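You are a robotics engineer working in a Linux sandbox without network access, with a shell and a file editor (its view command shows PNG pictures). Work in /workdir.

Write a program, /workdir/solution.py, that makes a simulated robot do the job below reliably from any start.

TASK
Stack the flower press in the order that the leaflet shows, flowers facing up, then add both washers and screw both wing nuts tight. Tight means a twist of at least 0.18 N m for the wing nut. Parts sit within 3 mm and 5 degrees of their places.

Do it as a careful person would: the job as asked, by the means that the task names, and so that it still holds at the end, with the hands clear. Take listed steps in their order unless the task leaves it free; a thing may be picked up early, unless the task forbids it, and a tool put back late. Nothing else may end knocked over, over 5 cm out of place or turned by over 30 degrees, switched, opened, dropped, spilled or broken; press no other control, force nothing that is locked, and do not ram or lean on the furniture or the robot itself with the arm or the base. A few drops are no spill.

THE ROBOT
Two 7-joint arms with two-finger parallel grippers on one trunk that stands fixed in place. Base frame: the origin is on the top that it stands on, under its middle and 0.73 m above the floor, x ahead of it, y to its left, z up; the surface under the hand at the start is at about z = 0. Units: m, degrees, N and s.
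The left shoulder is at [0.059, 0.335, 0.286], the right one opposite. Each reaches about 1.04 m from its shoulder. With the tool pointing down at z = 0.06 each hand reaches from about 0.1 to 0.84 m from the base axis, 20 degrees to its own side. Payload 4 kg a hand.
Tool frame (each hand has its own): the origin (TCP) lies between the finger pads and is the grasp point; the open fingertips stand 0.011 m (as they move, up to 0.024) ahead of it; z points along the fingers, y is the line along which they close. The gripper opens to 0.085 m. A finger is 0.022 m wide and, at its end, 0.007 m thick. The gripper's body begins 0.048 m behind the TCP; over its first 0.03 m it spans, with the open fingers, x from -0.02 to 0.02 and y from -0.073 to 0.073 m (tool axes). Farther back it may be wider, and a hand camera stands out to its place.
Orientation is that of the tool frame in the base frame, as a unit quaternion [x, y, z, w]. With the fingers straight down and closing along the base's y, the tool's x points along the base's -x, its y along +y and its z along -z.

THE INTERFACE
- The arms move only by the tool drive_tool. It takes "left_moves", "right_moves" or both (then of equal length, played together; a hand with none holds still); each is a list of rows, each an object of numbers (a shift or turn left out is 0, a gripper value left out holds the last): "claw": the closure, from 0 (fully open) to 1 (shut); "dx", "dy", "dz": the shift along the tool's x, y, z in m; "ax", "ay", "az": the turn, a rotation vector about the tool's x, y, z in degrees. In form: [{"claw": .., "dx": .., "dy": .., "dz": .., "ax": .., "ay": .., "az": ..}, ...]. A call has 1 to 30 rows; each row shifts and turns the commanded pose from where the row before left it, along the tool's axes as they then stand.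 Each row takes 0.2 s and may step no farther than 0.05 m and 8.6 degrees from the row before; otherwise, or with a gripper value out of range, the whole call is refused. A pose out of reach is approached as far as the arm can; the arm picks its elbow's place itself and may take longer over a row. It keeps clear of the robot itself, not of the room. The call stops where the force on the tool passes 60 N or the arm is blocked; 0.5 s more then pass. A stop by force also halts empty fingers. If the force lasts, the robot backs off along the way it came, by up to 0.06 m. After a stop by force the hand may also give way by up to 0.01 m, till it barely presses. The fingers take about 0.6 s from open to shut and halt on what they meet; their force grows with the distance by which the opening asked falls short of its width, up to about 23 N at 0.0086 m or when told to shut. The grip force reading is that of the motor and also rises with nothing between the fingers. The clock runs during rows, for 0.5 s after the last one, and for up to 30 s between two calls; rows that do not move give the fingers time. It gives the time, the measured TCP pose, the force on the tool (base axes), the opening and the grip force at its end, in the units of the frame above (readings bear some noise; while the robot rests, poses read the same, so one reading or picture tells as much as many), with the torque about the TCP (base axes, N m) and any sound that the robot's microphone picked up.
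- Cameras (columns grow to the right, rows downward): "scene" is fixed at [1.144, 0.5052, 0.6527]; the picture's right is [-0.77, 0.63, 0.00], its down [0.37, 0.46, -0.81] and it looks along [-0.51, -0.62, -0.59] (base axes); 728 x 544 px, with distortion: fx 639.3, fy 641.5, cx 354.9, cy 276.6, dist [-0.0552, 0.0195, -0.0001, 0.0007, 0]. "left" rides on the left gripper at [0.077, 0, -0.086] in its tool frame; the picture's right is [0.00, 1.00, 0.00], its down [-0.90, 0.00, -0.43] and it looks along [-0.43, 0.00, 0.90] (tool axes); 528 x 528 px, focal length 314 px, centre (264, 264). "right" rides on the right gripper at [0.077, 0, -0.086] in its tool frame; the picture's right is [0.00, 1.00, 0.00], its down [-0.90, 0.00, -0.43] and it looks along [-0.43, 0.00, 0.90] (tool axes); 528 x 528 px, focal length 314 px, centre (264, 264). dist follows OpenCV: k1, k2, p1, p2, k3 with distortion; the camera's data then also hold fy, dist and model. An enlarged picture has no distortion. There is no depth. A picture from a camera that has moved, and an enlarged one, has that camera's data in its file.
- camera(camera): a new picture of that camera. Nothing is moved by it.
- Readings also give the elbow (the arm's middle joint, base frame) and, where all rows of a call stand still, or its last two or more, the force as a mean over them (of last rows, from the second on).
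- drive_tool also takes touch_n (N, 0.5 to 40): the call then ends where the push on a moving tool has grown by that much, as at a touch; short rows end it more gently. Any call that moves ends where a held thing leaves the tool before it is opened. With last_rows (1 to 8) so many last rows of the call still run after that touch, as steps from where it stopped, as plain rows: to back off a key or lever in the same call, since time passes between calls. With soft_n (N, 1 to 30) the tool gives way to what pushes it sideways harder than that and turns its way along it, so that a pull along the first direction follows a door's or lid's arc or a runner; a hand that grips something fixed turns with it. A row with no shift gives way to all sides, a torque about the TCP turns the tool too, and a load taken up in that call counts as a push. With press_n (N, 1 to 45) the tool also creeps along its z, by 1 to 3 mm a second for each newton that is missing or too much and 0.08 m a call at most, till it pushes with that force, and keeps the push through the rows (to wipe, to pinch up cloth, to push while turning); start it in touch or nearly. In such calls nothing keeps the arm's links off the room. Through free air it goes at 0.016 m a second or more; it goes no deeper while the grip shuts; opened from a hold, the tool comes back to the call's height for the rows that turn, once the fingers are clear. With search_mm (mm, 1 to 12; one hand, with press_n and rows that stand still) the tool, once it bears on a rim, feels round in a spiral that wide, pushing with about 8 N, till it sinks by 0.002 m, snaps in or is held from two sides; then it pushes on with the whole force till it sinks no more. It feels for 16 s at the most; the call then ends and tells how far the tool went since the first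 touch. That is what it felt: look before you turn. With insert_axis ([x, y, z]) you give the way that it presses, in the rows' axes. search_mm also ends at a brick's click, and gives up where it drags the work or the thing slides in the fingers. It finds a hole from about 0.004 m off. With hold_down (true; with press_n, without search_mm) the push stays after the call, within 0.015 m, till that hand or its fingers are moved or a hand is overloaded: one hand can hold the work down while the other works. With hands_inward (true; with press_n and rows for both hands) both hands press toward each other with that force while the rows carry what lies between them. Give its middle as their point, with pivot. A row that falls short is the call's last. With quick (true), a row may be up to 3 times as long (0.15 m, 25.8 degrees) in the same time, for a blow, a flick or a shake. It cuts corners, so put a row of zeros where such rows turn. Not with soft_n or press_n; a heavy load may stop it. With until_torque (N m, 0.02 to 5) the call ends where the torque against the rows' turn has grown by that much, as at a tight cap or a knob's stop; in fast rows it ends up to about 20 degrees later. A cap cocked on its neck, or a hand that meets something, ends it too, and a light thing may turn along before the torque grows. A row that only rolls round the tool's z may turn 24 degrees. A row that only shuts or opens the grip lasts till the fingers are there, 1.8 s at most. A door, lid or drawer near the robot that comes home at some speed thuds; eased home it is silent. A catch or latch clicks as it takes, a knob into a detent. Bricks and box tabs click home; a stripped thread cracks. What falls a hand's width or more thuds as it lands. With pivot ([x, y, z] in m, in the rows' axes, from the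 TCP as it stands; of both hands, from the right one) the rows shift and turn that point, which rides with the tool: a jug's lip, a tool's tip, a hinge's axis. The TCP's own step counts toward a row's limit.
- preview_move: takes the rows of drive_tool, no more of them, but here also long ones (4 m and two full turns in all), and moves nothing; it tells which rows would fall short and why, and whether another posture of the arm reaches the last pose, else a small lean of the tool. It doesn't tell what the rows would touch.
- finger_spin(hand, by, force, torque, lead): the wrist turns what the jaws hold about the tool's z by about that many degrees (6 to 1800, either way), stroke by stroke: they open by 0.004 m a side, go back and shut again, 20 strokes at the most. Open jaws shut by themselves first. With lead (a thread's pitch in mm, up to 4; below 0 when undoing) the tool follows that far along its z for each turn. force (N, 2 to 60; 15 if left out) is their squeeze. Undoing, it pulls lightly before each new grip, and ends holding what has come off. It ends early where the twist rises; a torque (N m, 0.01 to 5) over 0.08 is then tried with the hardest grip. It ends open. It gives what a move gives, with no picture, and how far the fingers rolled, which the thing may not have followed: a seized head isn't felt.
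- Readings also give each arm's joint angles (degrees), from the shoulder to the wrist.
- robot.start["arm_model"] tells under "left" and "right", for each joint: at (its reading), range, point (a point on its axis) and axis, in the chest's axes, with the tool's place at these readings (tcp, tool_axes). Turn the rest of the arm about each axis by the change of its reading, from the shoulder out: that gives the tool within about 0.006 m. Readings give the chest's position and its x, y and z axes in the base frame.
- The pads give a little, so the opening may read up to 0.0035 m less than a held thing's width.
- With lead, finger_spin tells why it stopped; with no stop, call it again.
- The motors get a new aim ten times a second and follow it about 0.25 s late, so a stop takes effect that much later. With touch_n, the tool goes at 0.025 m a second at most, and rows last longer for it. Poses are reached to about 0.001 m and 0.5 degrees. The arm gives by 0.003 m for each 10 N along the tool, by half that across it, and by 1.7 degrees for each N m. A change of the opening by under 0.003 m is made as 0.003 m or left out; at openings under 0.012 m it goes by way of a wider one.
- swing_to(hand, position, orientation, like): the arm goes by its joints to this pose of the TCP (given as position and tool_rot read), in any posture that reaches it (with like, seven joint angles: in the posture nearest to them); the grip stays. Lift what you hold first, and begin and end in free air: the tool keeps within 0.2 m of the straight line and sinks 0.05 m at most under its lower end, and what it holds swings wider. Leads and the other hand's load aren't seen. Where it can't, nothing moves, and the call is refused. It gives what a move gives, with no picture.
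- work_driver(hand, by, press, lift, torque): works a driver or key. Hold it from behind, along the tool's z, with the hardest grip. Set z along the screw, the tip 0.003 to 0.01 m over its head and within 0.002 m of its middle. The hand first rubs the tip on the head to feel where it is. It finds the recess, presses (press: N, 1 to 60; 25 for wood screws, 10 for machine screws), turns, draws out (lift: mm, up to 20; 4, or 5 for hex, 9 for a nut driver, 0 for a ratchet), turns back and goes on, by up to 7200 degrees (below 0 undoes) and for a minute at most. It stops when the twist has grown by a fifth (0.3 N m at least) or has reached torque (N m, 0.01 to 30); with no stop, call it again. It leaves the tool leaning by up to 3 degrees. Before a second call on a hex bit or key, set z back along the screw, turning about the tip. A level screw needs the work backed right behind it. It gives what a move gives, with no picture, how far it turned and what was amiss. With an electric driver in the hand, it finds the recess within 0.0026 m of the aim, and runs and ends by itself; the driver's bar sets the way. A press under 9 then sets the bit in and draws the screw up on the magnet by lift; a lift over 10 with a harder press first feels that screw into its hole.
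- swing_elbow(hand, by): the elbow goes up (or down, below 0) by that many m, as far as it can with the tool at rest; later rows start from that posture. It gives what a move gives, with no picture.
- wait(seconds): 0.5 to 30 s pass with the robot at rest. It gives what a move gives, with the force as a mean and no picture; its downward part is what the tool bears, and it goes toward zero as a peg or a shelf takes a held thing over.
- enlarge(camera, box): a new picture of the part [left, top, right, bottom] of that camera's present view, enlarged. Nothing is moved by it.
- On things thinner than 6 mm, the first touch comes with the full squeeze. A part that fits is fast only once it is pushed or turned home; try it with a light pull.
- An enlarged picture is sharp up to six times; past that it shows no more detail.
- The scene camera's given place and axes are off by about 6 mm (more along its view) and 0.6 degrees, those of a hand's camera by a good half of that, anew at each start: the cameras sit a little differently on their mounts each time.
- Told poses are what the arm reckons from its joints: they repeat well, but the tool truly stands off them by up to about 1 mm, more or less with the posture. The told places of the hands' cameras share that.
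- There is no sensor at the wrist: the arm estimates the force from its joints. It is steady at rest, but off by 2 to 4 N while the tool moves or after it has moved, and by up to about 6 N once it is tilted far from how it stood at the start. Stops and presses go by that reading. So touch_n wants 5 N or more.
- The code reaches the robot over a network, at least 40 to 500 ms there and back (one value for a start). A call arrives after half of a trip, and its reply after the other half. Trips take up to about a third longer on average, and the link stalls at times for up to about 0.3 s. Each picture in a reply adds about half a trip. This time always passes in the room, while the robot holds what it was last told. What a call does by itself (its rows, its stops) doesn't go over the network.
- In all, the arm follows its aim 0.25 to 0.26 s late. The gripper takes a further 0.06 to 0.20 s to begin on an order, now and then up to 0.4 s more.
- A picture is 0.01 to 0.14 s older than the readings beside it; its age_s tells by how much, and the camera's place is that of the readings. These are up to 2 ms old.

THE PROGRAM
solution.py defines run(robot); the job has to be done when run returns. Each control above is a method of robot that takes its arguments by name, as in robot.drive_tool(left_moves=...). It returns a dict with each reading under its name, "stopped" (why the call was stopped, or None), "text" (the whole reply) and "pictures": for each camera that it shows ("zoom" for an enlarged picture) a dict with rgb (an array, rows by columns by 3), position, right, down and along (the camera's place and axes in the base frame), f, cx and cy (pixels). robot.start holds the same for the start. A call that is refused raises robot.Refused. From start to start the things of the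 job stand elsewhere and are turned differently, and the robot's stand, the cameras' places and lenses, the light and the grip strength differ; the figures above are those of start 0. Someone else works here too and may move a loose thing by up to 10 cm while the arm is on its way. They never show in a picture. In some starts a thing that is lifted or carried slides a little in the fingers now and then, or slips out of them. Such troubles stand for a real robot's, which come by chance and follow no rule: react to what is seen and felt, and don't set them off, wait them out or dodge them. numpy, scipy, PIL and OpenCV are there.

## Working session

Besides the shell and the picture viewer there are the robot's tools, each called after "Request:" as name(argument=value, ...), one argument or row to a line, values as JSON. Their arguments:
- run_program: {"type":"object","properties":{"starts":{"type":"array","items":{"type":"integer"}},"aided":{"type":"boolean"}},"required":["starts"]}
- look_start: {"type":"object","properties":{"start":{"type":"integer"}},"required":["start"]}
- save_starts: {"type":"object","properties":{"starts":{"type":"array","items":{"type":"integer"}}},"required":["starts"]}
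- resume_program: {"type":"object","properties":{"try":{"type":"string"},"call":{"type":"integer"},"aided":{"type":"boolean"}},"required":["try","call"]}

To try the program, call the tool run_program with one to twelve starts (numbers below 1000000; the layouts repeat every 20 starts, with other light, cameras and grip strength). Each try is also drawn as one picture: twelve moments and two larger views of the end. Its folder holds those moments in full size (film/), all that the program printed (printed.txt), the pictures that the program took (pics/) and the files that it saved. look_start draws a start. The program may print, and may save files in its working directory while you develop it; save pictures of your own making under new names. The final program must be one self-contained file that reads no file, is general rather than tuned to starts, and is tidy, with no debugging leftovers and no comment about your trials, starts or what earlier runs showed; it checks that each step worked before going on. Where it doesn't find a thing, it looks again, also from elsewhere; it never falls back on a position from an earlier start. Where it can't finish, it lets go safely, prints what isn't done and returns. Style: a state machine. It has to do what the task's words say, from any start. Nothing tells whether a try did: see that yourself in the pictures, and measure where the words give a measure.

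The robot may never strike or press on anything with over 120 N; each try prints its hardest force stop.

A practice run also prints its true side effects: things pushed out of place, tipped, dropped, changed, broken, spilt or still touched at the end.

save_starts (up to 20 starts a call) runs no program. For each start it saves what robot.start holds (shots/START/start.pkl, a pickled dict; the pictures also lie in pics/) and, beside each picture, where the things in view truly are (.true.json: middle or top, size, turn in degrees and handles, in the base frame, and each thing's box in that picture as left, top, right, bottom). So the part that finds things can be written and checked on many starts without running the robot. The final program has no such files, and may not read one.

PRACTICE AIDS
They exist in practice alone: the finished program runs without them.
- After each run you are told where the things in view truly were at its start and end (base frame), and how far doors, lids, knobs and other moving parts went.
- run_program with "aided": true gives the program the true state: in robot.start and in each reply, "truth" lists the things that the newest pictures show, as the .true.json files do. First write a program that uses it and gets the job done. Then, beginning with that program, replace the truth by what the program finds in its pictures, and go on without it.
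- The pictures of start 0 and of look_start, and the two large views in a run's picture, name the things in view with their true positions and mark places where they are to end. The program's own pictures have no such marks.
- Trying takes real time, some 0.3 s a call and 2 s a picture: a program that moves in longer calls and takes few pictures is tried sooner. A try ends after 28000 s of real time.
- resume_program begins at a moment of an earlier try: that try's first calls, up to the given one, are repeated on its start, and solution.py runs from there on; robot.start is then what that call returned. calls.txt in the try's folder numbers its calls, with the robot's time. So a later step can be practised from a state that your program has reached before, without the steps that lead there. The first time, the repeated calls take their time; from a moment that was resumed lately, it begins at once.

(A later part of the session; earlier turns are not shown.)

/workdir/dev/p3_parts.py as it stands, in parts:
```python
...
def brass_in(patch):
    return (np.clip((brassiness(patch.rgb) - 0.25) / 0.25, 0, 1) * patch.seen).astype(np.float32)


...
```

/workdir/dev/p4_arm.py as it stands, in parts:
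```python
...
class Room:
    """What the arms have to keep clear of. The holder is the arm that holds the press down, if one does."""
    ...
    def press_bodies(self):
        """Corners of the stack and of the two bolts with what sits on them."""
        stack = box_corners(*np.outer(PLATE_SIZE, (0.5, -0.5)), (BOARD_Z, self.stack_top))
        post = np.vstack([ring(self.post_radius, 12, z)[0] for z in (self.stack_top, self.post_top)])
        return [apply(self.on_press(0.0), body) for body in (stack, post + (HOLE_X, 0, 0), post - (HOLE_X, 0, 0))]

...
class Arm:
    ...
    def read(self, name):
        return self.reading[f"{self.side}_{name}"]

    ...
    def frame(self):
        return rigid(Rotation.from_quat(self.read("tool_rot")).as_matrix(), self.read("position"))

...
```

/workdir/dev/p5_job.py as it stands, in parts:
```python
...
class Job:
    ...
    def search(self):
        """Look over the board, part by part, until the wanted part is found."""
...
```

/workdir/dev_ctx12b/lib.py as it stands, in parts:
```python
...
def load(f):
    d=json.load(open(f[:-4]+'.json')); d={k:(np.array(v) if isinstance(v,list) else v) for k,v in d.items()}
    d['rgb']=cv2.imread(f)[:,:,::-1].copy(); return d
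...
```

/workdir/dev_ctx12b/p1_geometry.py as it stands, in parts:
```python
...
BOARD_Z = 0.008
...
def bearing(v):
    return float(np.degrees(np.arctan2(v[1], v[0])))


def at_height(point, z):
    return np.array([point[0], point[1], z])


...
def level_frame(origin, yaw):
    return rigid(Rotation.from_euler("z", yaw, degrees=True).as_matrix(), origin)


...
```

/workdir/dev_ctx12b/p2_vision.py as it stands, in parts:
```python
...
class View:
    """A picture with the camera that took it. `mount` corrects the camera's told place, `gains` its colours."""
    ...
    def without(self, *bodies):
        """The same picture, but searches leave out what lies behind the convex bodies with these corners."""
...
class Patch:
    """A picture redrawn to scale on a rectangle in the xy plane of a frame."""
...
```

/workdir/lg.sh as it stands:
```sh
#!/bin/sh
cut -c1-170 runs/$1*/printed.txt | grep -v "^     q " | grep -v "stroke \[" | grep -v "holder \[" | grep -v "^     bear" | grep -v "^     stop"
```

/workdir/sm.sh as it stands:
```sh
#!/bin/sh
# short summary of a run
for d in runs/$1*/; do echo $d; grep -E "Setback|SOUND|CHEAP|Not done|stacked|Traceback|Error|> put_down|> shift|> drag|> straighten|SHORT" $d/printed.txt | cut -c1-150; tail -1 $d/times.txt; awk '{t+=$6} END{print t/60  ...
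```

Request:
run_program(
  starts=[144,145,148,149],
  aided=true,
)

```text
start 144: the program ran to its end; ended at 679 s after 486 calls; force stops 0; side effects: press nut on the floor; picture: runs/049_start144/film.png
truly, at the start (base frame, m): press base middle [0.467, 0.013, 0.041], turned 131.0 degrees; cardboard spacer middle [0.758, -0.048, 0.017], turned 133.0 degrees; fern blotter middle [0.316, 0.274, 0.016], turned 136.0 degrees; cardboard spacer middle [0.256, 0.214, 0.017], turned 134.0 degrees; poppy blotter middle [0.698, -0.108, 0.016], turned 133.0 degrees; cardboard spacer middle [0.638, -0.168, 0.017], turned 136.0 degrees; marigold blotter middle [0.196, 0.154, 0.016], turned 134.0 degrees; cardboard spacer middle [0.377, 0.334, 0.017], turned 133.0 degrees; lavender blotter middle [0.578, -0.228, 0.016], turned 136.0 degrees; cardboard spacer middle [0.567, 0.143, 0.017], turned 134.0 degrees; press lid middle [0.387, -0.037, 0.021], turned 135.0 degrees; washer middle [0.615, 0.0, 0.016], turned 135.0 degrees; washer middle [0.424, 0.191, 0.016], turned 135.0 degrees; wing nut middle [0.645, 0.038, 0.015], turned 109.0 degrees; wing nut middle [0.45, 0.155, 0.015], turned -112.0 degrees; yellow t-shirt middle [0.683, -0.444, 0.033], its own corners (two of the hem, then the upper outer ends) [[0.638, -0.466, 0.001], [0.687, -0.423, 0.001], [0.731, -0.371, 0.001], [0.665, -0.517, 0.001]], the middle of its top edge [0.712, -0.411, 0.04], 18% lying open
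truly, at the end (base frame, m): press base middle [0.467, 0.013, 0.041], turned 131.0 degrees; cardboard spacer middle [0.467, 0.013, 0.049], turned 131.0 degrees; fern blotter middle [0.466, 0.013, 0.027], turned 130.0 degrees; cardboard spacer middle [0.468, 0.013, 0.03], turned 131.0 degrees; poppy blotter middle [0.466, 0.014, 0.033], turned 131.0 degrees; cardboard spacer middle [0.466, 0.013, 0.037], turned 131.0 degrees; marigold blotter middle [0.466, 0.014, 0.04], turned 131.0 degrees; cardboard spacer middle [0.466, 0.014, 0.043], turned 131.0 degrees; lavender blotter middle [0.466, 0.013, 0.046], turned 131.0 degrees; cardboard spacer middle [0.466, 0.013, 0.024], turned 130.0 degrees; press lid middle [0.467, 0.013, 0.057], turned 131.0 degrees; washer middle [0.423, 0.064, 0.064], turned 134.0 degrees; washer middle [0.51, -0.037, 0.064], turned 135.0 degrees; wing nut middle [0.681, 0.136, 0.009], turned 45.0 degrees; wing nut middle [0.641, 0.113, -0.723], turned -25.0 degrees
y114 t90 s0.60
> take_nut ('nut', -1) t 590.7 n 439 cpu 111
     plan left [ 0.64   0.037  0.116 24.     0.   ] 1.234
     q r [-63, 19, -30, 74, 10, 89, 14] swivel 12 [ 0.9 -1.2 -2. ] [-0.3  0.1 -0.4]
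     q l [16, 60, -32, 50, 28, 76, -64] swivel 30 [0.4 1.1 0.2] [ 0.2  0.2 -0. ]
     stock nut 643,40,15.2 y106 t119 s0.73
     nut [0.643 0.039 0.013] 108.212 89.807 -0.261 0.867
     plan left [ 0.639  0.038  0.116 18.264  0.   ] 1.433
     q l [15, 60, -33, 51, 29, 76, -59] swivel 30 [-0.7 -0.2 -0.1] [-0.   0.1  0.1]
> stand_nut ('nut', -1) t 620.7 n 449 cpu 121
     wedged l p [638.9  37.6  39. ] [18.3 -0.2] err [-0.2 -0.4  1.9] F [-1.5, -1.2, 4.4] w 0.0164  
> take_nut ('nut', -1) t 629.8 n 455 cpu 121
     plan left [ 0.639  0.038  0.116 18.264  0.   ] 1.434
     q l [15, 60, -34, 51, 30, 76, -60] swivel 32 [-0.2 -0.2 -0.2] [ 0.1  0.  -0. ]
     stock nut 653,45,15.2 y146 t119 s0.64
     nut [0.651 0.044 0.013] 140.29 89.893 -0.316 0.943
     plan left [ 0.648  0.041  0.116 50.326  0.   ] 1.337
     q l [17, 60, -27, 48, 24, 76, -88] swivel 26 [-0.4  0.3  0. ] [ 0.  -0.1 -0.3]
> stand_nut ('nut', -1) t 644.0 n 462 cpu 129
     stop l p [647.7  40.1  32.5] [50.4  0.3] err [-0.2  0.1  0.3] F [-2.6, -2.5, -0.2] w 0.0183 stopped in row 5 (left hand): the held thing left the tool; the commanded pose is now the  
     wedged l p [648.1  40.1  37. ] [50.4  0.2] err [ 0.2  0.1 -0.2] F [-3.2, -2.2, -1.7] w 0.0129  
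> take_nut ('nut', -1) t 651.1 n 468 cpu 129
     plan left [ 0.648  0.041  0.116 50.326  0.   ] 1.345
     q l [17, 60, -26, 48, 23, 76, -87] swivel 24 [0.  0.1 0.1] [-0.1 -0.3 -0.3]
     stock nut 640,32,17.0 y64 t0 s0.56
     nut [0.64  0.031 0.017] 65.851 0.897 0.01 0.903
     plan left [ 0.64   0.031  0.116 65.851  0.   ] 1.252
     q l [19, 59, -23, 49, 20, 75, -103] swivel 22 [ 0.1 -0.3  0.1] [0.1 0.2 0.2]
> lift_nut ('nut', -1) t 665.6 n 477 cpu 136
     grasp l p [639.8  30.9  35.4] [65.9  0. ] err [-0.6 -0.1 -0. ] F [-2.4, -2.7, 1.3] w 0.0137  
> start_nut ('nut', -1) t 668.2 n 479 cpu 136
     in hand [ 0.1  0.2 -0.3] [-0.6  0.  -0.3] 1.0
     CHEAP level -0.555 [ 0.52  -0.    27.539] stroke 0.689 hold 0.698
     plan left [ 0.681  0.134  0.116 45.     0.   ] 0.695
     q l [7, 59, -28, 50, 24, 75, -74] swivel 26 [-0.6 -0.1  0.6] [-0.2 -0.2  0.1]
     STEP DONE 14 job484.pkl
> finish  t 673.9 n 484 cpu 137
     q l [-52, 17, -14, 76, 4, 88, -71] swivel 6 [-0.2 -1.1  0.8] [ 0.1 -0.1 -0.1]
The press is stacked and both wing nuts are tight.

start 145: the program ran to its end; ended at 1090 s after 512 calls; force stops 0; side effects: press nut on the floor; picture: runs/049_start145/film.png
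truly, at the start (base frame, m): press base middle [0.485, -0.034, 0.041], turned -3.0 degrees; cardboard spacer middle [0.758, -0.119, 0.017], turned 133.0 degrees; fern blotter middle [0.316, 0.203, 0.016], turned 136.0 degrees; cardboard spacer middle [0.256, 0.143, 0.017], turned 134.0 degrees; poppy blotter middle [0.698, -0.179, 0.016], turned 133.0 degrees; cardboard spacer middle [0.638, -0.239, 0.017], turned 136.0 degrees; marigold blotter middle [0.196, 0.083, 0.016], turned 134.0 degrees; cardboard spacer middle [0.377, 0.263, 0.017], turned 133.0 degrees; lavender blotter middle [0.578, -0.299, 0.016], turned 136.0 degrees; cardboard spacer middle [0.567, 0.072, 0.017], turned 134.0 degrees; press lid middle [0.387, -0.108, 0.021], turned 135.0 degrees; washer middle [0.615, -0.071, 0.016], turned 135.0 degrees; washer middle [0.424, 0.12, 0.016], turned 135.0 degrees; wing nut middle [0.581, -0.101, 0.015], turned -123.0 degrees; wing nut middle [0.468, 0.175, 0.015], turned 20.0 degrees; flower press leaflet middle [0.35, -0.301, 0.133], turned 132.0 degrees
truly, at the end (base frame, m): press base middle [0.485, -0.035, 0.041], turned -2.0 degrees; cardboard spacer middle [0.484, -0.035, 0.049], turned 178.0 degrees; fern blotter middle [0.485, -0.034, 0.027], turned 178.0 degrees; cardboard spacer middle [0.485, -0.035, 0.03], turned 178.0 degrees; poppy blotter middle [0.485, -0.035, 0.033], turned 178.0 degrees; cardboard spacer middle [0.485, -0.035, 0.037], turned 178.0 degrees; marigold blotter middle [0.485, -0.035, 0.04], turned 178.0 degrees; cardboard spacer middle [0.485, -0.035, 0.043], turned 178.0 degrees; lavender blotter middle [0.485, -0.035, 0.046], turned 178.0 degrees; cardboard spacer middle [0.484, -0.034, 0.024], turned 178.0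 degrees; press lid middle [0.485, -0.034, 0.057], turned 178.0 degrees; washer middle [0.419, -0.032, 0.064], turned 132.0 degrees; washer middle [0.551, -0.038, 0.064], turned 134.0 degrees; wing nut middle [0.706, 0.445, -0.718], turned -168.0 degrees; wing nut middle [0.7, 0.041, 0.009], turned 90.0 degrees; flower press leaflet middle [0.35, -0.301, 0.133], turned 132.0 degrees
3] swivel 12 [ 0.3 -0.4  0.3] [-0.  -0.2  0.1]
     stock nut 580,-154,17.0 y120 t0 s0.45 | nut 549,-271,17.0 y40 t0 s0.31
     nut [ 0.58  -0.153  0.017] 118.193 0.453 -0.004 0.887
     plan right [  0.58   -0.153   0.116 298.193   0.   ] 0.952
     q r [10, 44, -16, 80, 13, 58, -90] swivel 12 [ 0.  -0.5 -0.4] [-0.  -0.2  0.1]
> lift_nut ('nut', -1) t 999.5 n 481 cpu 223
     grasp r p [ 579.4 -153.1   34.7] [-61.8  -0.1] err [ 0.2 -0.4 -0.2] F [0.4, 1.8, 0.9] w 0.0  
Setback: the fingers missed the nut.
> recover ('nut', -1) t 1001.0 n 482 cpu 223
> revisit_press ('nut', -1) t 1004.0 n 484 cpu 223
     plan left [ 0.552 -0.036  0.122 40.     0.   ] 1.563
     q r [-41, 16, 3, 76, -1, 88, -66] swivel 0 [-1.   0.6 -0. ] [-0.   0.  -0.3]
     q l [27, 52, -21, 62, 18, 68, -87] swivel 18 [-0.2 -2.   1.1] [ 0.2 -0.1  0. ]
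> screw_nut ('nut', -1) t 1013.7 n 486 cpu 223
     plan left [ 0.552 -0.036  0.122 90.     0.   ] 1.759
     q l [32, 51, -9, 62, 8, 67, -132] swivel 8 [-0.6 -0.8  1. ] [0.  0.3 0.2]
     plan left [  0.552  -0.036   0.122 165.      0.   ] 1.342
     q l [13, 66, -66, 61, 57, 83, 129] swivel 58 [ 0.3 -0.9  0.5] [0.  0.1 0.4]
     bolt [-0.153  0.509]
> search ('nut', -1) t 1029.9 n 493 cpu 227
     plan left [ 0.478 -0.182  0.235 16.    25.   ] 1.31
     q l [56, 49, -16, 52, 37, 79, -89] swivel 14 [-1.1  0.2  0.2] [ 0.  -0.  -0.2]
     stock nut 496,-122,17.0 y104 t0 s0.37
> take_nut ('nut', -1) t 1038.7 n 495 cpu 233
     plan left [  0.496  -0.122   0.116 104.      0.   ] 1.419
     q l [41, 54, -10, 58, 9, 69, -155] swivel 10 [-0.   0.6 -0.7] [ 0.  -0.1 -0.1]
     stock nut 498,-123,17.0 y112 t0 s0.55
     nut [ 0.498 -0.122  0.017] 108.83 0.627 0.008 0.852
     plan left [  0.498  -0.122   0.116 288.83    0.   ] 1.573
     q l [28, 61, -46, 57, 41, 76, 4] swivel 42 [-0.7 -0.2  0.6] [ 0.1 -0.   0.1]
> lift_nut ('nut', -1) t 1065.5 n 502 cpu 240
     grasp l p [ 497.6 -121.1   35.6] [-71.   -0.1] err [-0.4  0.2  0.3] F [-0.6, 1.3, 0.1] w 0.0136  
> start_nut ('nut', -1) t 1069.0 n 504 cpu 240
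     in hand [-0.8 -0.   1. ] [0.5 0.5 0.1] 0.947
     CHEAP level -0.169 [ 1.255  0.311 27.124] stroke 1.616 hold 1.336
     plan left [ 0.629  0.124  0.116 90.    25.   ] 1.914
     q l [30, 60, -1, 48, 22, 86, -125] swivel 2 [ 0.2 -0.2  0.1] [0.2 0.3 0. ]
     STEP DONE 14 job509.pkl
> finish  t 1079.9 n 509 cpu 241
     q l [-35, 17, 10, 75, -2, 88, -65] swivel -2 [-1.2  0.3 -0.5] [0.2 0.3 0.1]
The press is stacked and both wing nuts are tight.

start 148: the program ran to its end; ended at 747 s after 432 calls; force stops 0; side effects: press nut on the floor; press nut on the floor; picture: runs/049_start148/film.png
truly, at the start (base frame, m): press base middle [0.522, 0.017, 0.041], turned 145.0 degrees; cardboard spacer middle [0.829, -0.048, 0.017], turned 133.0 degrees; fern blotter middle [0.387, 0.274, 0.016], turned 136.0 degrees; cardboard spacer middle [0.327, 0.214, 0.017], turned 134.0 degrees; poppy blotter middle [0.769, -0.108, 0.016], turned 133.0 degrees; cardboard spacer middle [0.709, -0.168, 0.017], turned 136.0 degrees; marigold blotter middle [0.267, 0.154, 0.016], turned 134.0 degrees; cardboard spacer middle [0.447, 0.334, 0.017], turned 133.0 degrees; lavender blotter middle [0.649, -0.228, 0.016], turned 136.0 degrees; cardboard spacer middle [0.638, 0.143, 0.017], turned 134.0 degrees; press lid middle [0.458, -0.037, 0.021], turned 135.0 degrees; washer middle [0.686, 0.0, 0.016], turned 135.0 degrees; washer middle [0.495, 0.191, 0.016], turned 135.0 degrees; wing nut middle [0.576, -0.096, 0.015], turned -87.0 degrees; wing nut middle [0.554, 0.136, 0.015], turned -158.0 degrees; flower press leaflet middle [0.354, -0.141, 0.133], turned 135.0 degrees
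truly, at the end (base frame, m): press base middle [0.521, 0.016, 0.041], turned 145.0 degrees; cardboard spacer middle [0.52, 0.017, 0.049], turned 145.0 degrees; fern blotter middle [0.522, 0.016, 0.027], turned 145.0 degrees; cardboard spacer middle [0.52, 0.016, 0.03], turned 144.0 degrees; poppy blotter middle [0.52, 0.016, 0.033], turned 145.0 degrees; cardboard spacer middle [0.521, 0.016, 0.037], turned 145.0 degrees; marigold blotter middle [0.52, 0.015, 0.04], turned 145.0 degrees; cardboard spacer middle [0.521, 0.016, 0.043], turned 145.0 degrees; lavender blotter middle [0.52, 0.016, 0.046], turned 145.0 degrees; cardboard spacer middle [0.521, 0.015, 0.024], turned 145.0 degrees; press lid middle [0.52, 0.017, 0.057], turned 144.0 degrees; washer middle [0.574, -0.022, 0.064], turned 131.0 degrees; washer middle [0.467, 0.055, 0.064], turned 135.0 degrees; wing nut middle [0.642, 0.297, -0.716], turned -136.0 degrees; wing nut middle [0.816, 0.219, -0.721], turned -3.0 degrees
2.919  0.   ] 0.08
     q r [2, 53, -46, 75, 39, 68, 43] swivel 38 [ 0.2 -0.3  0.2] [ 0.2 -0.2 -0.3]
> shift_nut ('nut', -1) t 665.9 n 392 cpu 104
     grasp r p [ 577.1 -100.4   33.2] [92.8 -0.1] err [-0.3 -0.2 -0.1] F [-1.5, 2.8, 2.7] w 0.0185  
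> put_down ('nut', -1) t 669.4 n 394 cpu 104
     plan right [ 0.567 -0.12   0.116 92.755 -0.079] 0.414
     q r [-2, 52, -48, 79, 40, 66, 42] swivel 38 [0.1 0.3 0.2] [0.  0.1 0. ]
     stop r p [ 566.8 -120.1   33.5] [92.8 -0.1] err [-0.2  0.3  3.3] F [-1.1, -1.0, 2.0] w 0.0185 stopped in row 1 (right hand): the force on the tool changed by as much as was asked; the  
     put down r p [ 566.8 -120.1   33.5] [92.8 -0.1] err [0. 0. 0.] F [-1.1, -1.0, 2.0] w 0.0185 stopped in row 1 (right hand): the force on the tool changed by as much as was asked; the  
> take_nut ('nut', -1) t 676.2 n 399 cpu 104
     plan right [   0.572   -0.119    0.116 -177.588    0.   ] 1.678
     q r [-7, 60, -65, 78, 54, 75, 124] swivel 54 [-0.1  0.1  0.1] [-0.2 -0.  -0.3]
     stock nut 567,-117,15.2 y-86 t119 s0.67
     nut [ 0.567 -0.118  0.013] -86.166 88.993 -0.316 0.981
     plan right [ 0.572 -0.117  0.116  4.169  0.   ] 1.326
     q r [8, 46, -26, 78, 21, 60, -34] swivel 20 [ 0.1 -0.2  0.2] [ 0.1  0.  -0.2]
> stand_nut ('nut', -1) t 699.3 n 408 cpu 111
     wedged r p [ 572.9 -118.7   38.9] [ 4.2 -0.2] err [ 0.8 -1.6  2.1] F [0.4, 1.1, 3.9] w 0.0145  
> take_nut ('nut', -1) t 711.2 n 414 cpu 111
     plan right [ 0.572 -0.117  0.116  4.169  0.   ] 1.37
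     q r [9, 46, -25, 79, 20, 60, -33] swivel 18 [-0.7  0.4 -0.1] [ 0.2  0.3 -0.1]
     stock nut 583,-115,17.0 y24 t0 s0.46 | nut 614,-206,17.0 y40 t0 s0.30
     nut [ 0.583 -0.116  0.017] 29.75 0.698 0.01 0.929
     plan right [ 0.583 -0.116  0.116 29.75   0.   ] 1.149
     q r [6, 48, -30, 76, 25, 62, -10] swivel 24 [0.1 0.4 0.1] [ 0.   0.1 -0.1]
> lift_nut ('nut', -1) t 727.3 n 423 cpu 117
     grasp r p [ 582.7 -115.5   35.3] [29.8 -0.2] err [-0.1 -0.3  0.3] F [0.6, 1.2, 0.5] w 0.0135  
> start_nut ('nut', -1) t 730.7 n 425 cpu 117
     in hand [1.7 0.8 1.6] [-0.4 -0.1  0.4] 1.0
     CHEAP level -0.801 [ 1.217 -0.49  26.474] stroke 0.67 hold 0.659
     plan right [ 0.619  0.266  0.116 45.    25.   ] 0.56
     q r [39, 67, -29, 38, 34, 55, -15] swivel 28 [-0.5 -0.7 -0.6] [-0.2  0.1 -0.2]
     STEP DONE 14 job430.pkl
> finish  t 739.6 n 430 cpu 119
     q r [-44, 17, -3, 75, 1, 88, -8] swivel 2 [ 0.8 -1.5  0.2] [ 0.1  0.2 -0.3]
The press is stacked and both wing nuts are tight.

start 149: the program ran to its end; ended at 877 s after 538 calls; force stops 0; side effects: press nut on the floor; press nut on the floor; picture: runs/049_start149/film.png
truly, at the start (base frame, m): press base middle [0.522, 0.049, 0.041], turned -23.0 degrees; cardboard spacer middle [0.794, -0.013, 0.017], turned 133.0 degrees; fern blotter middle [0.352, 0.309, 0.016], turned 136.0 degrees; cardboard spacer middle [0.292, 0.249, 0.017], turned 134.0 degrees; poppy blotter middle [0.734, -0.073, 0.016], turned 133.0 degrees; cardboard spacer middle [0.673, -0.133, 0.017], turned 136.0 degrees; marigold blotter middle [0.232, 0.189, 0.016], turned 134.0 degrees; cardboard spacer middle [0.412, 0.369, 0.017], turned 133.0 degrees; lavender blotter middle [0.613, -0.193, 0.016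], turned 136.0 degrees; cardboard spacer middle [0.603, 0.178, 0.017], turned 134.0 degrees; press lid middle [0.422, -0.002, 0.021], turned 135.0 degrees; washer middle [0.651, 0.035, 0.016], turned 135.0 degrees; washer middle [0.46, 0.226, 0.016], turned 135.0 degrees; wing nut middle [0.518, -0.066, 0.015], turned 128.0 degrees; wing nut middle [0.439, 0.178, 0.015], turned 106.0 degrees; flower press leaflet middle [0.319, -0.133, 0.133], turned 133.0 degrees
truly, at the end (base frame, m): press base middle [0.523, 0.053, 0.041], turned -21.0 degrees; cardboard spacer middle [0.522, 0.053, 0.049], turned 159.0 degrees; fern blotter middle [0.522, 0.052, 0.027], turned 159.0 degrees; cardboard spacer middle [0.523, 0.052, 0.03], turned 159.0 degrees; poppy blotter middle [0.522, 0.052, 0.033], turned 159.0 degrees; cardboard spacer middle [0.524, 0.052, 0.037], turned 159.0 degrees; marigold blotter middle [0.523, 0.053, 0.04], turned 159.0 degrees; cardboard spacer middle [0.523, 0.053, 0.043], turned 159.0 degrees; lavender blotter middle [0.523, 0.052, 0.046], turned 159.0 degrees; cardboard spacer middle [0.522, 0.052, 0.024], turned 159.0 degrees; press lid middle [0.524, 0.053, 0.057], turned 159.0 degrees; washer middle [0.462, 0.077, 0.064], turned 136.0 degrees; washer middle [0.585, 0.028, 0.064], turned 133.0 degrees; wing nut middle [0.889, 0.466, -0.716], turned 45.0 degrees; wing nut middle [0.592, 0.231, -0.721], turned -103.0 degrees
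2, 72, 6] swivel 38 [ 0.6 -0.6  1. ] [-0.2  0.2 -0.1]
     stock nut 516,-63,15.2 y114 t119 s0.57
> take_nut ('nut', -1) t 784.3 n 492 cpu 162
     plan right [ 0.511 -0.065  0.116 24.     0.   ] 1.267
     q r [9, 46, -39, 85, 32, 60, -31] swivel 28 [ 0.5 -0.3  0.1] [ 0.1 -0.2 -0.1]
     stock nut 517,-65,15.2 y130 t119 s0.73
     nut [ 0.516 -0.065  0.012] 127.964 89.261 -0.284 0.905
     plan right [ 0.512 -0.068  0.116 38.182  0.   ] 1.428
     q r [6, 47, -43, 85, 35, 61, -19] swivel 32 [-0.4  0.3  0. ] [ 0.   0.  -0.1]
> stand_nut ('nut', -1) t 809.5 n 501 cpu 171
     stop r p [511.4 -68.3  31.4] [37.9  0. ] err [-0.4  0.   0.2] F [0.5, -1.2, 2.9] w 0.0299 stopped in row 2 (right hand): the held thing left the tool; the commanded pose is now the 
     wedged r p [512.  -68.9  38.3] [37.9  0.4] err [ 0.2 -0.5  2.1] F [0.1, -1.9, 2.6] w 0.0129  
> take_nut ('nut', -1) t 817.1 n 507 cpu 171
     plan right [ 0.512 -0.068  0.116 38.182  0.   ] 1.432
     q r [7, 47, -42, 85, 34, 61, -19] swivel 32 [ 0.5  0.4 -0.1] [-0.1 -0.2  0.3]
     stock nut 526,-56,15.2 y130 t119 s0.72
     nut [ 0.526 -0.057  0.012] 137.631 89.195 -0.272 0.936
     plan right [ 0.522 -0.061  0.116 47.859  0.   ] 1.422
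     q r [6, 50, -45, 82, 37, 64, -10] swivel 34 [0.3 0.3 0.1] [-0.1 -0.1 -0.1]
> stand_nut ('nut', -1) t 833.8 n 516 cpu 179
     wedged r p [522.  -61.3  37.2] [47.8  0.2] err [0.2 0.2 0.2] F [1.2, 0.1, 0.8] w 0.0028  
> take_nut ('nut', -1) t 842.9 n 522 cpu 179
     plan right [ 0.522 -0.061  0.116 47.859  0.   ] 1.425
     q r [6, 50, -45, 83, 37, 63, -10] swivel 34 [-0.   0.4  0. ] [0.  0.2 0. ]
     stock nut 512,-73,17.0 y48 t0 s0.51
     nut [ 0.512 -0.073  0.017] 48.865 0.92 0.013 0.915
     plan right [ 0.512 -0.073  0.116 48.865  0.   ] 1.212
     q r [4, 48, -46, 86, 37, 62, -10] swivel 34 [ 0.   0.1 -0.1] [ 0.   0.2 -0. ]
> lift_nut ('nut', -1) t 858.5 n 529 cpu 187
     grasp r p [512.  -72.8  35.1] [48.9  0.3] err [0.3 0.1 0.1] F [-0.6, -1.2, 1.4] w 0.0136  
> start_nut ('nut', -1) t 861.5 n 531 cpu 187
     in hand [ 0.3 -0.4  1. ] [ 0.   0.3 -0.1] 0.982
     CHEAP level -0.198 [-0.213  0.581 26.616] stroke 0.675 hold 0.601
     plan right [ 0.654  0.234  0.116 45.    25.   ] 0.349
     q r [33, 70, -41, 36, 44, 58, -13] swivel 40 [0.4 0.1 0.2] [-0.2  0.   0. ]
     STEP DONE 14 job536.pkl
> finish  t 869.5 n 536 cpu 189
     q r [-58, 18, -23, 74, 7, 88, -4] swivel 12 [ 0.3 -0.4  0.8] [0.3 0.2 0.1]
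The press is stacked and both wing nuts are tight.
```

```bash
cd /workdir; ./sm.sh 049; ./lg.sh 049_start145 | sed -n '/STEP DONE 12/,$p' | grep -v "^     plan" | cut -c1-120 | head -70
```

```text
runs/049_start144/
Setback: the spacer did not go over the bolts.
> put_down ('spacer', 0) t 359.4 n 259 cpu 62
     CHEAP level -0.458 [-0.067 -0.275 26.887] stroke 0.7 hold -0.323
     CHEAP level -0.555 [ 0.52  -0.    27.539] stroke 0.689 hold 0.698
The press is stacked and both wing nuts are tight.
486 drive_tool sim 4.2 real 3.6
15.2333 min
runs/049_start145/
Setback: the leaflet cannot be read from here.
     CHEAP level -0.093 [ 0.208  0.526 26.585] stroke 0.68 hold 0.671
Setback: the nut is not where it was seen.
Setback: the nut is not where it was seen.
> shift_nut ('nut', -1) t 910.9 n 444 cpu 194
> put_down ('nut', -1) t 914.0 n 446 cpu 194
Setback: the fingers missed the nut.
     CHEAP level -0.169 [ 1.255  0.311 27.124] stroke 1.616 hold 1.336
The press is stacked and both wing nuts are tight.
512 swing_to sim 3.6 real 2.6
20.6483 min
runs/049_start148/
> put_down ('spacer', 0) t 392.8 n 234 cpu 57
     SHORT [ 0.375  0.621  0.37  70.     0.   ] [ 0.369  0.621  0.371 70.303 -0.121] clock: 409.9
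     CHEAP level -0.865 [ 0.11  -0.142 26.837] stroke 0.7 hold 0.158
> shift_nut ('nut', -1) t 665.9 n 392 cpu 104
> put_down ('nut', -1) t 669.4 n 394 cpu 104
     CHEAP level -0.801 [ 1.217 -0.49  26.474] stroke 0.67 hold 0.659
The press is stacked and both wing nuts are tight.
432 drive_tool sim 6.4 real 4.8
16.6767 min
runs/049_start149/
Setback: the fern slipped out of the fingers.
Setback: the fingers missed the fern.
     CHEAP level -0.477 [ 0.139  0.48  27.486] stroke 0.658 hold 0.689
     CHEAP level -0.198 [-0.213  0.581 26.616] stroke 0.675 hold 0.601
The press is stacked and both wing nuts are tight.
538 drive_tool sim 6.0 real 4.5
18.8667 min
     STEP DONE 12 job337.pkl
> search ('nut', 1) t 552.1 n 337 cpu 79
     stock nut 467,175,14.7 y10 t90 s0.54
> take_nut ('nut', 1) t 563.3 n 340 cpu 84
     stock nut 467,175,15.2 y10 t119 s0.58 | nut 361,190,17.0 y48 t0 s0.36 | nut 393,222,17.0 y48 t0 s0.31
     nut [0.467 0.175 0.012] 19.94 91.15 0.284 0.932
> stand_nut ('nut', 1) t 597.8 n 350 cpu 91
     wedged l p [465.3 178.7  37.1] [-70.   0.] err [ 0.  -0.  -0.1] F [1.3, 0.1, -0.6] w 0.0027  
> take_nut ('nut', 1) t 608.2 n 356 cpu 91
     stock nut 459,195,17.0 y112 t0 s0.50
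     nut [0.459 0.196 0.017] 110.42 0.396 -0.006 0.93
> lift_nut ('nut', 1) t 626.8 n 364 cpu 100
     grasp l p [459.1 195.2  34.8] [-69.5   0. ] err [ 0.2 -0.3  0.6] F [0.7, 0.4, 0.6] w 0.0136  
> start_nut ('nut', 1) t 631.0 n 366 cpu 100
     in hand [-0.8  0.4  0.4] [ 1.5 -0.2  0.5] 0.982
     CHEAP level -0.093 [ 0.208  0.526 26.585] stroke 0.68 hold 0.671
     STEP DONE 13 job371.pkl
> take_nut ('nut', -1) t 640.9 n 371 cpu 101
     stock nut 319,147,17.0 y40 t0 s0.38 | nut 354,185,17.0 y48 t0 s0.32 | nut 306,136,17.0 y48 t0 s0.34
     nut [0.344 0.175 0.017] 37.428 3.574 -0.032 0.259
> take_nut ('nut', -1) t 654.6 n 376 cpu 111
     stock nut 251,78,17.0 y40 t0 s0.36 | nut 301,130,17.0 y40 t0 s0.34 | nut 261,201,17.0 y48 t0 s0.32 | nut 239,66,17.
     nut [0.3   0.131 0.017] 37.875 4.152 -0.024 0.25
> take_nut ('nut', -1) t 667.3 n 379 cpu 119
     stock nut 255,198,17.0 y48 t0 s0.39 | nut 195,136,17.0 y40 t0 s0.36 | nut 169,109,17.0 y40 t0 s0.34 | nut 243,186,1
     nut [0.256 0.2   0.017] 37.964 5.211 -0.029 0.25
> take_nut ('nut', -1) t 677.9 n 382 cpu 126
     stock nut 204,145,17.0 y40 t0 s0.37 | nut 168,109,17.0 y40 t0 s0.35
> take_nut ('nut', -1) t 688.1 n 384 cpu 132
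     stock nut 162,106,17.0 y48 t0 s0.41 | nut 217,50,17.0 y48 t0 s0.30 | nut 185,129,17.0 y48 t0 s0.37
     nut [0.161 0.103 0.017] 52.78 4.958 -0.034 0.294
> take_nut ('nut', -1) t 695.7 n 387 cpu 139
     stock nut 189,133,17.0 y48 t0 s0.38 | nut 221,55,17.0 y48 t0 s0.31
     nut [0.179 0.123 0.017] 37.714 4.598 -0.041 0.274
> take_nut ('nut', -1) t 705.9 n 390 cpu 146
     stock nut 319,148,17.0 y40 t0 s0.33
> take_nut ('nut', -1) t 722.9 n 393 cpu 151
     stock 
Setback: the nut is not where it was seen.
> recover ('nut', -1) t 747.2 n 398 cpu 157
> revisit_press ('nut', -1) t 753.7 n 399 cpu 157
> screw_nut ('nut', -1) t 768.0 n 402 cpu 157
     bolt [-1.617 -1.418]
> search ('nut', -1) t 781.9 n 409 cpu 160
     stock nut 219,49,17.0 y48 t0 s0.32
> take_nut ('nut', -1) t 800.1 n 413 cpu 165
     stock 
> take_nut ('nut', -1) t 820.9 n 417 cpu 168
     stock 
> take_nut ('nut', -1) t 838.2 n 421 cpu 171
     stock 
Setback: the nut is not where it was seen.
> recover ('nut', -1) t 843.9 n 423 cpu 173
> revisit_press ('nut', -1) t 847.4 n 424 cpu 173
> screw_nut ('nut', -1) t 852.0 n 425 cpu 173
     bolt [1.461 1.383]
> search ('nut', -1) t 860.5 n 431 cpu 176
     stock 
     stock nut 579,-103,15.2 y-118 t119 s0.61 | nut 733,-430,14.7 y154 t90 s0.50
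> take_nut ('nut', -1) t 880.0 n 436 cpu 186
     stock nut 581,-100,14.7 y-118 t90 s0.56
     nut [ 0.581 -0.103  0.013] -123.281 91.336 -0.305 0.961
> shift_nut ('nut', -1) t 910.9 n 444 cpu 194
     grasp l p [ 580.  -102.3   32.8] [71.8 -0.2] err [-0.2  0.5 -0.3] F [1.5, -0.8, 1.5] w 0.0184  
> put_down ('nut', -1) t 914.0 n 446 cpu 194
     put down l p [ 570.7 -131.1   32.7] [26.7 -0.2] err [0. 0. 0.] F [-0.6, 1.8, 1.7] w 0.0184 stopped in row 1 (left h
> take_nut ('nut', -1) t 922.1 n 451 cpu 195
     stock nut 571,-131,15.2 y-158 t119 s0.70 | nut 569,-248,15.2 y50 t119 s0.30
     nut [ 0.571 -0.132  0.013] -154.176 89.443 -0.254 0.942
> take_nut ('nut', -1) t 925.2 n 454 cpu 203
```

```bash
cd /workdir; sed -n 395,474p dev/p3_parts.py; grep -n "^class Patch" -A45 dev/p2_vision.py; cat dev/lib.py | head -45; ls /tmp/*nut* 2>/dev/null
```

```text
    support = 0.0
    for reach in (0.003, 0.0015, 0.0008):
        frame, support = fit_outline([view], nut_outline(frame, view.frame[:3, 3]), frame, spread, [reach], feature)
    return frame, support


def nut_middle(nut):
    return apply(nut, HUB_HEIGHT * UP)


# A loose nut stands on its hub, lies on its side, or leans on its hub and wings.
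NUT_STANDING = np.eye(4)
NUT_LYING = rigid([[0, 0, 1], [1, 0, 0], [0, 1, 0]], (-HUB_HEIGHT, 0, HUB_RADIUS))
NUT_ON_WINGS = translated(nudge([0, 0, 0, 0, np.radians(29), 0]) @ NUT_LYING, 0.0013 * UP)
NUT_RESTS = (NUT_STANDING, NUT_LYING, NUT_ON_WINGS)


def brass_in(patch):
    return (np.clip((brassiness(patch.rgb) - 0.25) / 0.25, 0, 1) * patch.seen).astype(np.float32)


def match_nut(view, place, rest, pitch):
    """The best (overlap, frame) of a nut that rests in a given way near a place, by brass and its glare."""
    half = int(0.04 / pitch)
    patch = Patch(view, level_frame(place, 0.0), (0.12, 0.12), pitch)
    brass, eye, matches = brass_in(patch), view.frame[:3, 3] - place, []
    glare = np.float32((patch.rgb[..., :2].min(-1) > 225) | (patch.rgb.min(-1) > 195)) * patch.seen * (1 - brass)
    for yaw in range(0, 180 if rest is NUT_STANDING else 360, 8):
        nut = level_frame(0 * UP, yaw) @ rest
        shape = np.zeros((2 * half + 1, 2 * half + 1), np.float32)
        for body in nut_bodies():
            corners = (cast_flat(apply(nut, body), eye) / pitch + half) * 16
            cv2.fillConvexPoly(shape, cv2.convexHull(corners.astype(np.int32)), 1.0, shift=4)
        around = cv2.dilate(shape, np.ones((17, 17)))
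        common, covered = (cv2.filter2D(brass, -1, kernel) for kernel in (shape, around))
        shining = np.minimum(cv2.filter2D(glare, -1, shape), 2.5 * common)
        overlap = (common + shining) / (shape.sum() + covered - common) * (np.hypot(patch.x, patch.y) < 0.02)
        best = np.unravel_index(overlap.argmax(), overlap.shape)
        matches.append((float(overlap[best]), translated(nut, patch.points[best])))
    return max(matches, key=lambda match: match[0])


def find_nuts(view, frame, size, pitch=0.0008):
    """What looks like a wing nut on a region of a frame's xy plane."""
    patch = Patch(view, frame, size, pitch)
    blobs = best_peaks(cv2.GaussianBlur(brass_in(patch), (0, 0), 0.008 / pitch), 0.04, 0.03 / pitch, 6)
    nuts = []
    for peak in blobs:
        overlap, nut = max((match_nut(view, patch.points[peak], rest, pitch) for rest in NUT_RESTS), key=lambda match: match[0])
        if overlap > 0.3 and all(gap(nut_middle(nut), other.centre) > 0.012 for other in nuts):
            nuts.append(Part("nut", nut, overlap))
    return nuts


def measure_nut(view, place):
    """The frame of the loose nut that rests near a place, from a close picture, and its support."""
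    fits = []
    for rest in NUT_RESTS:
        overlap, nut = match_nut(view, place, rest, 0.0006)
        if rest is NUT_STANDING:
            guesses, spread = [nut], (0.003, 0.003, 0.001, 0.02, 0.02, 0.15)
        else:
            guesses = [nut @ level_frame(0 * UP, roll) for roll in (0, 18, -18)]
            spread = (0.003, 0.001, 0.003, 0.05, 0.15, 0.1)
        for guess in guesses:
            frame, support = fit_nut(view, guess, spread, gleam)
            frame = view.settle(frame, nut[2, 3], 0.004 if rest is NUT_STANDING else 0.0)
            fits.append((support + 0.5 * overlap - abs(tilt_of(frame) - tilt_of(rest)) / 100, frame, support))
    return max(fits, key=lambda fit: fit[0])[1:]


def find_held_nut(view, in_hand):
    """The frame of a nut that may have slid or tipped between the fingers, and its support."""
    middle = translated(np.eye(4), HUB_HEIGHT / 2 * UP)
    slides = [(0, 0, 0), (0.003, 0, 0), (-0.003, 0, 0), (0, 0, -0.003)]
    guesses = [nudge([*slide, 0, 0, 0]) for slide in slides] + [middle @ nudge([0, 0, 0, 0, dip, 0]) @ invert(middle) for dip in (0.25, -0.25)]
    fits = [fit_nut(view, view.tool @ in_hand @ guess, (0.002, 0.001, 0.002, 0.02, 0.1, 0.1)) for guess in guesses]
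    return max(fits, key=lambda fit: fit[1])


67:class Patch:
68-    """A picture redrawn to scale on a rectangle in the xy plane of a frame."""
69-
70-    def __init__(self, view, frame, size, pitch):
71-        self.frame, self.pitch = frame, pitch
72-        counts = [int(round(s / pitch / 2)) for s in size]
73-        self.x, self.y = np.meshgrid(*[np.arange(-n, n + 1) * pitch for n in counts])
74-        self.points = apply(frame, np.stack([self.x, self.y, 0 * self.x], -1))
75-        self.rgb, self.seen = view.sample(view.project(self.points))
76-
77-    def colour(self, where=True):
78-        chosen = self.seen & where
79-        return np.median(self.rgb[chosen], axis=0) if chosen.any() else np.zeros(3)
80-
81-
82-def log_colour(rgb):
83-    return np.log(rgb + 12.0)
84-
85-
86-def shifted(image, dx, dy):
87-    """The image as seen from a place dx, dy pixels farther on."""
88-    return cv2.warpAffine(image, np.float32([[1, 0, -dx], [0, 1, -dy]]), image.shape[1::-1])
89-
90-
91-def best_peaks(score, floor, spacing, most):
92-    """Rows and columns of the highest separate peaks of a score map."""
93-    score = score.copy()
94-    for _ in range(most):
95-        row, column = np.unravel_index(np.argmax(score), score.shape)
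96-        if score[row, column] < floor:
97-            return
98-        yield row, column
99-        cv2.circle(score, (int(column), int(row)), int(spacing), -1e9, -1)
100-
101-
102-def find_rectangle(patch, feature, size, contrast):
103-    """The rectangle of this size inside which the feature stands out most: (score, centre, yaw)."""
104-    rows, columns = patch.seen.shape
105-    side = int(np.hypot(rows, columns)) + 2
106-    length, width = size[0] / patch.pitch, size[1] / patch.pitch
107-    layers = np.dstack([feature(patch.rgb), patch.seen]).astype(np.float32)
108-    best = np.full((rows, columns), -1.0, np.float32)
109-    best_angle = np.zeros((rows, columns))
110-    for angle in np.arange(0.0, 180.0, 2.0):
111-        turn = cv2.getRotationMatrix2D(((columns - 1) / 2, (rows - 1) / 2), angle, 1.0)
112-        turn[:, 2] += (side - columns) / 2, (side - rows) / 2
import json,sys,glob,pickle,time,os
_d='/workdir/dev'
for _f in sorted(glob.glob(_d+'/p[0-9]*.py')): exec(compile(open(_f).read(),_f,'exec'))
np.set_printoptions(precision=4,suppress=True,linewidth=170)
sys.path.insert(0,_d+'/..')
from mont import mont
def load(f):
    d=json.load(open(f[:-4]+'.json')); d={k:(np.array(v) if isinstance(v,list) else v) for k,v in d.items()}
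    d['rgb']=cv2.imread(f)[:,:,::-1].copy(); return d
def bgr(a): return np.clip(a,0,255).astype(np.uint8)[:,:,::-1].copy()
def draw(im,view,pts,col=(0,255,0),r=1):
    for u in view.project(np.asarray(pts)): 
        if abs(u).max()<5000: cv2.circle(im,(int((u[0]-.5)*16),int((u[1]-.5)*16)),r*16,col,-1,cv2.LINE_AA,4)
def things(i):
    th={}
    for c in ['scene','left','right']:
        for x in json.load(open(f'shots/{i}/pics/000_{c}.true.json'))['things']: th[(x['name'],tuple(x.get('centre',[0])))]=x
    return list(th.values())
STARTS=sorted(int(f.split('/')[1]) for f in glob.glob('shots/*/start.pkl'))
exec(open(_d+'/dbg.py').read())
def layout(i):
    """offline Job for layout i, from the saved truth"""
    i=33 if i==13 else i
    class R: start=pickle.load(open(f'shots/{i}/start.pkl','rb'))
    job=Job(R); T=things(i)
    for k in STARTS:
        if k%20==i%20 and k!=i: T=T+[t for t in things(k) if not any(t['name']==u['name'] and gap(t.get('centre',[9,9]),u.get('centre',[0,0]))<0.01 for u in T)]
    truth_survey(job,[t for t in T if any(w in t['name'] for w in ('press','spacer','blotter','washer','nut')) and 'centre' in t])
    v=View(R.start['pictures']['scene']); job.room.board=find_board(v)
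    if job.room.leaflet is None: job.room.leaflet=find_leaflet(v,job.room.board)
    return job
def terms(self,poses,opening=FULL_OPENING):
    import inspect
    poses = np.atleast_2d(poses)
    joints, elbow, wrist = self.posture(poses)
    slack = np.minimum(joints - self.limits[:, 0], self.limits[:, 1] - joints) - JOINT_MARGIN
    spheres = hand_spheres(opening)
    hand = poses[:, None, :3] + np.einsum("nij,kj->nki", tool_axes(poses[:, 3], poses[:, 4]), spheres[:, :3])
    links = np.stack([a + t * (b - a) for a, b in ((self.shoulder, elbow), (elbow, wrist)) for t in np.linspace(0.25, 1, 6)], axis=1)
    for k in range(len(poses)):
        w=(self.room.to_work(hand[k])-spheres[:,3])[2:]
        print('   ',self.side[0],poses[k].round(3),'q',joints[k].round(),'slack %.0f'%slack[k].min(),'span %.3f'%np.linalg.norm(wrist[k]-self.shoulder),'work %.3f(%d)'%(w.min(),w.argmin()+2),'leaf %.3f'%(self.room.to_leaflet(hand[k])-spheres[:,3]).min(),'links %.3f'%np.minimum(self.room.to_work(links[k]),self.room.to_leaflet(links[k])).min(),'ease %.2f'%self.ease(poses[k],opening)[0])
```

```bash
cd /workdir; ls runs/049_start145/pics | tail -8; ls runs/049_start145; grep -n "def brassiness" -A8 dev/p3_parts.py; grep -n "^class View" -A30 dev/p2_vision.py; cat > /tmp/nb.py <<'EOF'
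exec(open('/workdir/dev/lib.py').read())
def wide_views(run):
    txt=open(run+'/printed.txt').read()
    import re
    n0=int(re.search(r'STEP DONE 12 job(\d+)',txt)[1])
    st,arms,room,lens,_=pickle.load(open(f'{run}/job{n0}.pkl','rb'))
    R=Room(); R.__dict__.update(room)
    calls=[l.split() for l in open(run+'/times.txt')]
    cams=[int(c[0]) for c in calls if c[1] in('camera',)]
    files=sorted(f for f in glob.glob(run+'/pics/*.png') if 'zoom' not in f and not os.path.basename(f).startswith('000'))
    return R,arms,n0,cams,files
if __name__=='__main__':
    R,arms,n0,cams,files=wide_views('runs/049_start145'); print(n0,len(cams),len(files),cams[-5:],files[-5:])
EOF
python3 /tmp/nb.py
```

```text
549_left.json
549_left.png
551_left.json
551_left.png
552_zoom.json
552_zoom.png
560_zoom.json
560_zoom.png
calls.txt
film
film.png
job119.pkl
job143.pkl
job165.pkl
job188.pkl
job213.pkl
job238.pkl
job261.pkl
job284.pkl
job312.pkl
job337.pkl
job371.pkl
job509.pkl
job69.pkl
job96.pkl
pics
printed.txt
solution.py
times.txt
355:def brassiness(rgb):
356-    red, green, blue = np.moveaxis(log_colour(rgb), -1, 0)
357-    return np.minimum(2 * green - red - blue, red - blue)
358-
359-
360-def gleam(rgb):
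361-    """High on brass, also where it glares white."""
362-    return np.maximum(brassiness(rgb), (rgb[..., :2].min(-1) - 195) / 50)
363-
9:class View:
10-    """A picture with the camera that took it. `mount` corrects the camera's told place, `gains` its colours."""
11-
12-    def __init__(self, picture, mount=None, gains=1.0):
13-        axes = np.column_stack([picture["right"], picture["down"], picture["along"]])
14-        self.told = rigid(Rotation.from_matrix(axes).as_matrix(), picture["position"])
15-        self.mount = np.eye(4) if mount is None else mount
16-        self.focal = np.array([picture["f"], picture.get("fy", picture["f"])], float)
17-        self.centre = np.array([picture["cx"], picture["cy"]], float)
18-        self.dist = picture.get("dist")
19-        self.rgb = balanced(cv2.GaussianBlur(np.asarray(picture["rgb"], np.float32), (0, 0), 0.7), gains)
20-        self.size = np.array(self.rgb.shape[1::-1])
21-        self.clear = np.ones(self.rgb.shape[:2], np.float32)
22-        self.tool = None
23-
24-    @property
25-    def frame(self):
26-        return self.told @ self.mount
27-
28-    def project(self, points):
29-        local = apply(invert(self.frame), points)
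30-        flat = local[..., :2] / np.maximum(local[..., 2:], 1e-3)
31-        if self.dist is not None:
32-            r2 = np.minimum((flat ** 2).sum(-1, keepdims=True), 1.0)
33-            flat = flat * (1 + self.dist[0] * r2 + self.dist[1] * r2 ** 2)
34-        return flat * self.focal + self.centre
35-
36-    def pixels_per_metre(self, point):
37-        return self.focal[0] / max(apply(invert(self.frame), point)[2], 0.02)
38-
39-    def at_level(self, point, z):
337 82 82 [457, 472, 474, 495, 497] ['runs/049_start145/pics/509_right.png', 'runs/049_start145/pics/525_right.png', 'runs/049_start145/pics/527_right.png', 'runs/049_start145/pics/549_left.png', 'runs/049_start145/pics/551_left.png']
```

```bash
cd /workdir; cat >> /tmp/nb.py <<'EOF'
def nut_views(run):
    import re
    R,arms,n0,cams,files=wide_views(run)
    txt=open(run+'/printed.txt').read()
    true=[np.array([float(x) for x in m[1].split()]) for m in re.finditer(r'\s+nut \[(.*?)\] \S+ \S+ \S+ (\S+)',txt) if float(m[2])>0.6]
    for c,f in zip(cams,files):
        if c>n0:
            a=arms[0 if 'left' in f else 1]
            v=View(load(f),a['mount'],a['gains'])
            spot=v.frame[:3,3]+v.frame[:3,2]*(BOARD_Z-v.frame[2,3])/v.frame[2,2]
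            yield f,R,v.without(*R.press_bodies()),spot,true
EOF
cat > /tmp/nb2.py <<'EOF'
__name__='x'; exec(open('/tmp/nb.py').read())
ims=[]
for run in ['runs/049_start145','runs/049_start149']:
  for f,R,v,spot,true in nut_views(run):
    fr=level_frame(at_height(spot,BOARD_Z),bearing(R.board[:3,0])); pitch=0.0008
    p=Patch(v,fr,(0.3,0.3),pitch); b=brass_in(p)
    if b.sum()<1500: continue
    n=int(0.05/pitch)
    s=cv2.dilate(b,np.ones((5,5)))
    rails=np.maximum(*[cv2.morphologyEx(s,cv2.MORPH_OPEN,np.ones(k)) for k in ((1,n),(n,1))])
    r=np.maximum(b-rails,0)
    ims.append(cv2.resize(np.hstack([bgr(p.rgb),bgr(np.dstack([b]*3)*255),bgr(np.dstack([r]*3)*255)]),None,fx=.55,fy=.55))
print(len(ims))
ims=ims[::max(len(ims)//10,1)][:10]
cv2.imwrite('/tmp/rails.png',np.vstack([np.hstack(ims[i:i+2]) for i in range(0,len(ims)-1,2)]))
EOF
python3 /tmp/nb2.py
```

```text
7
```

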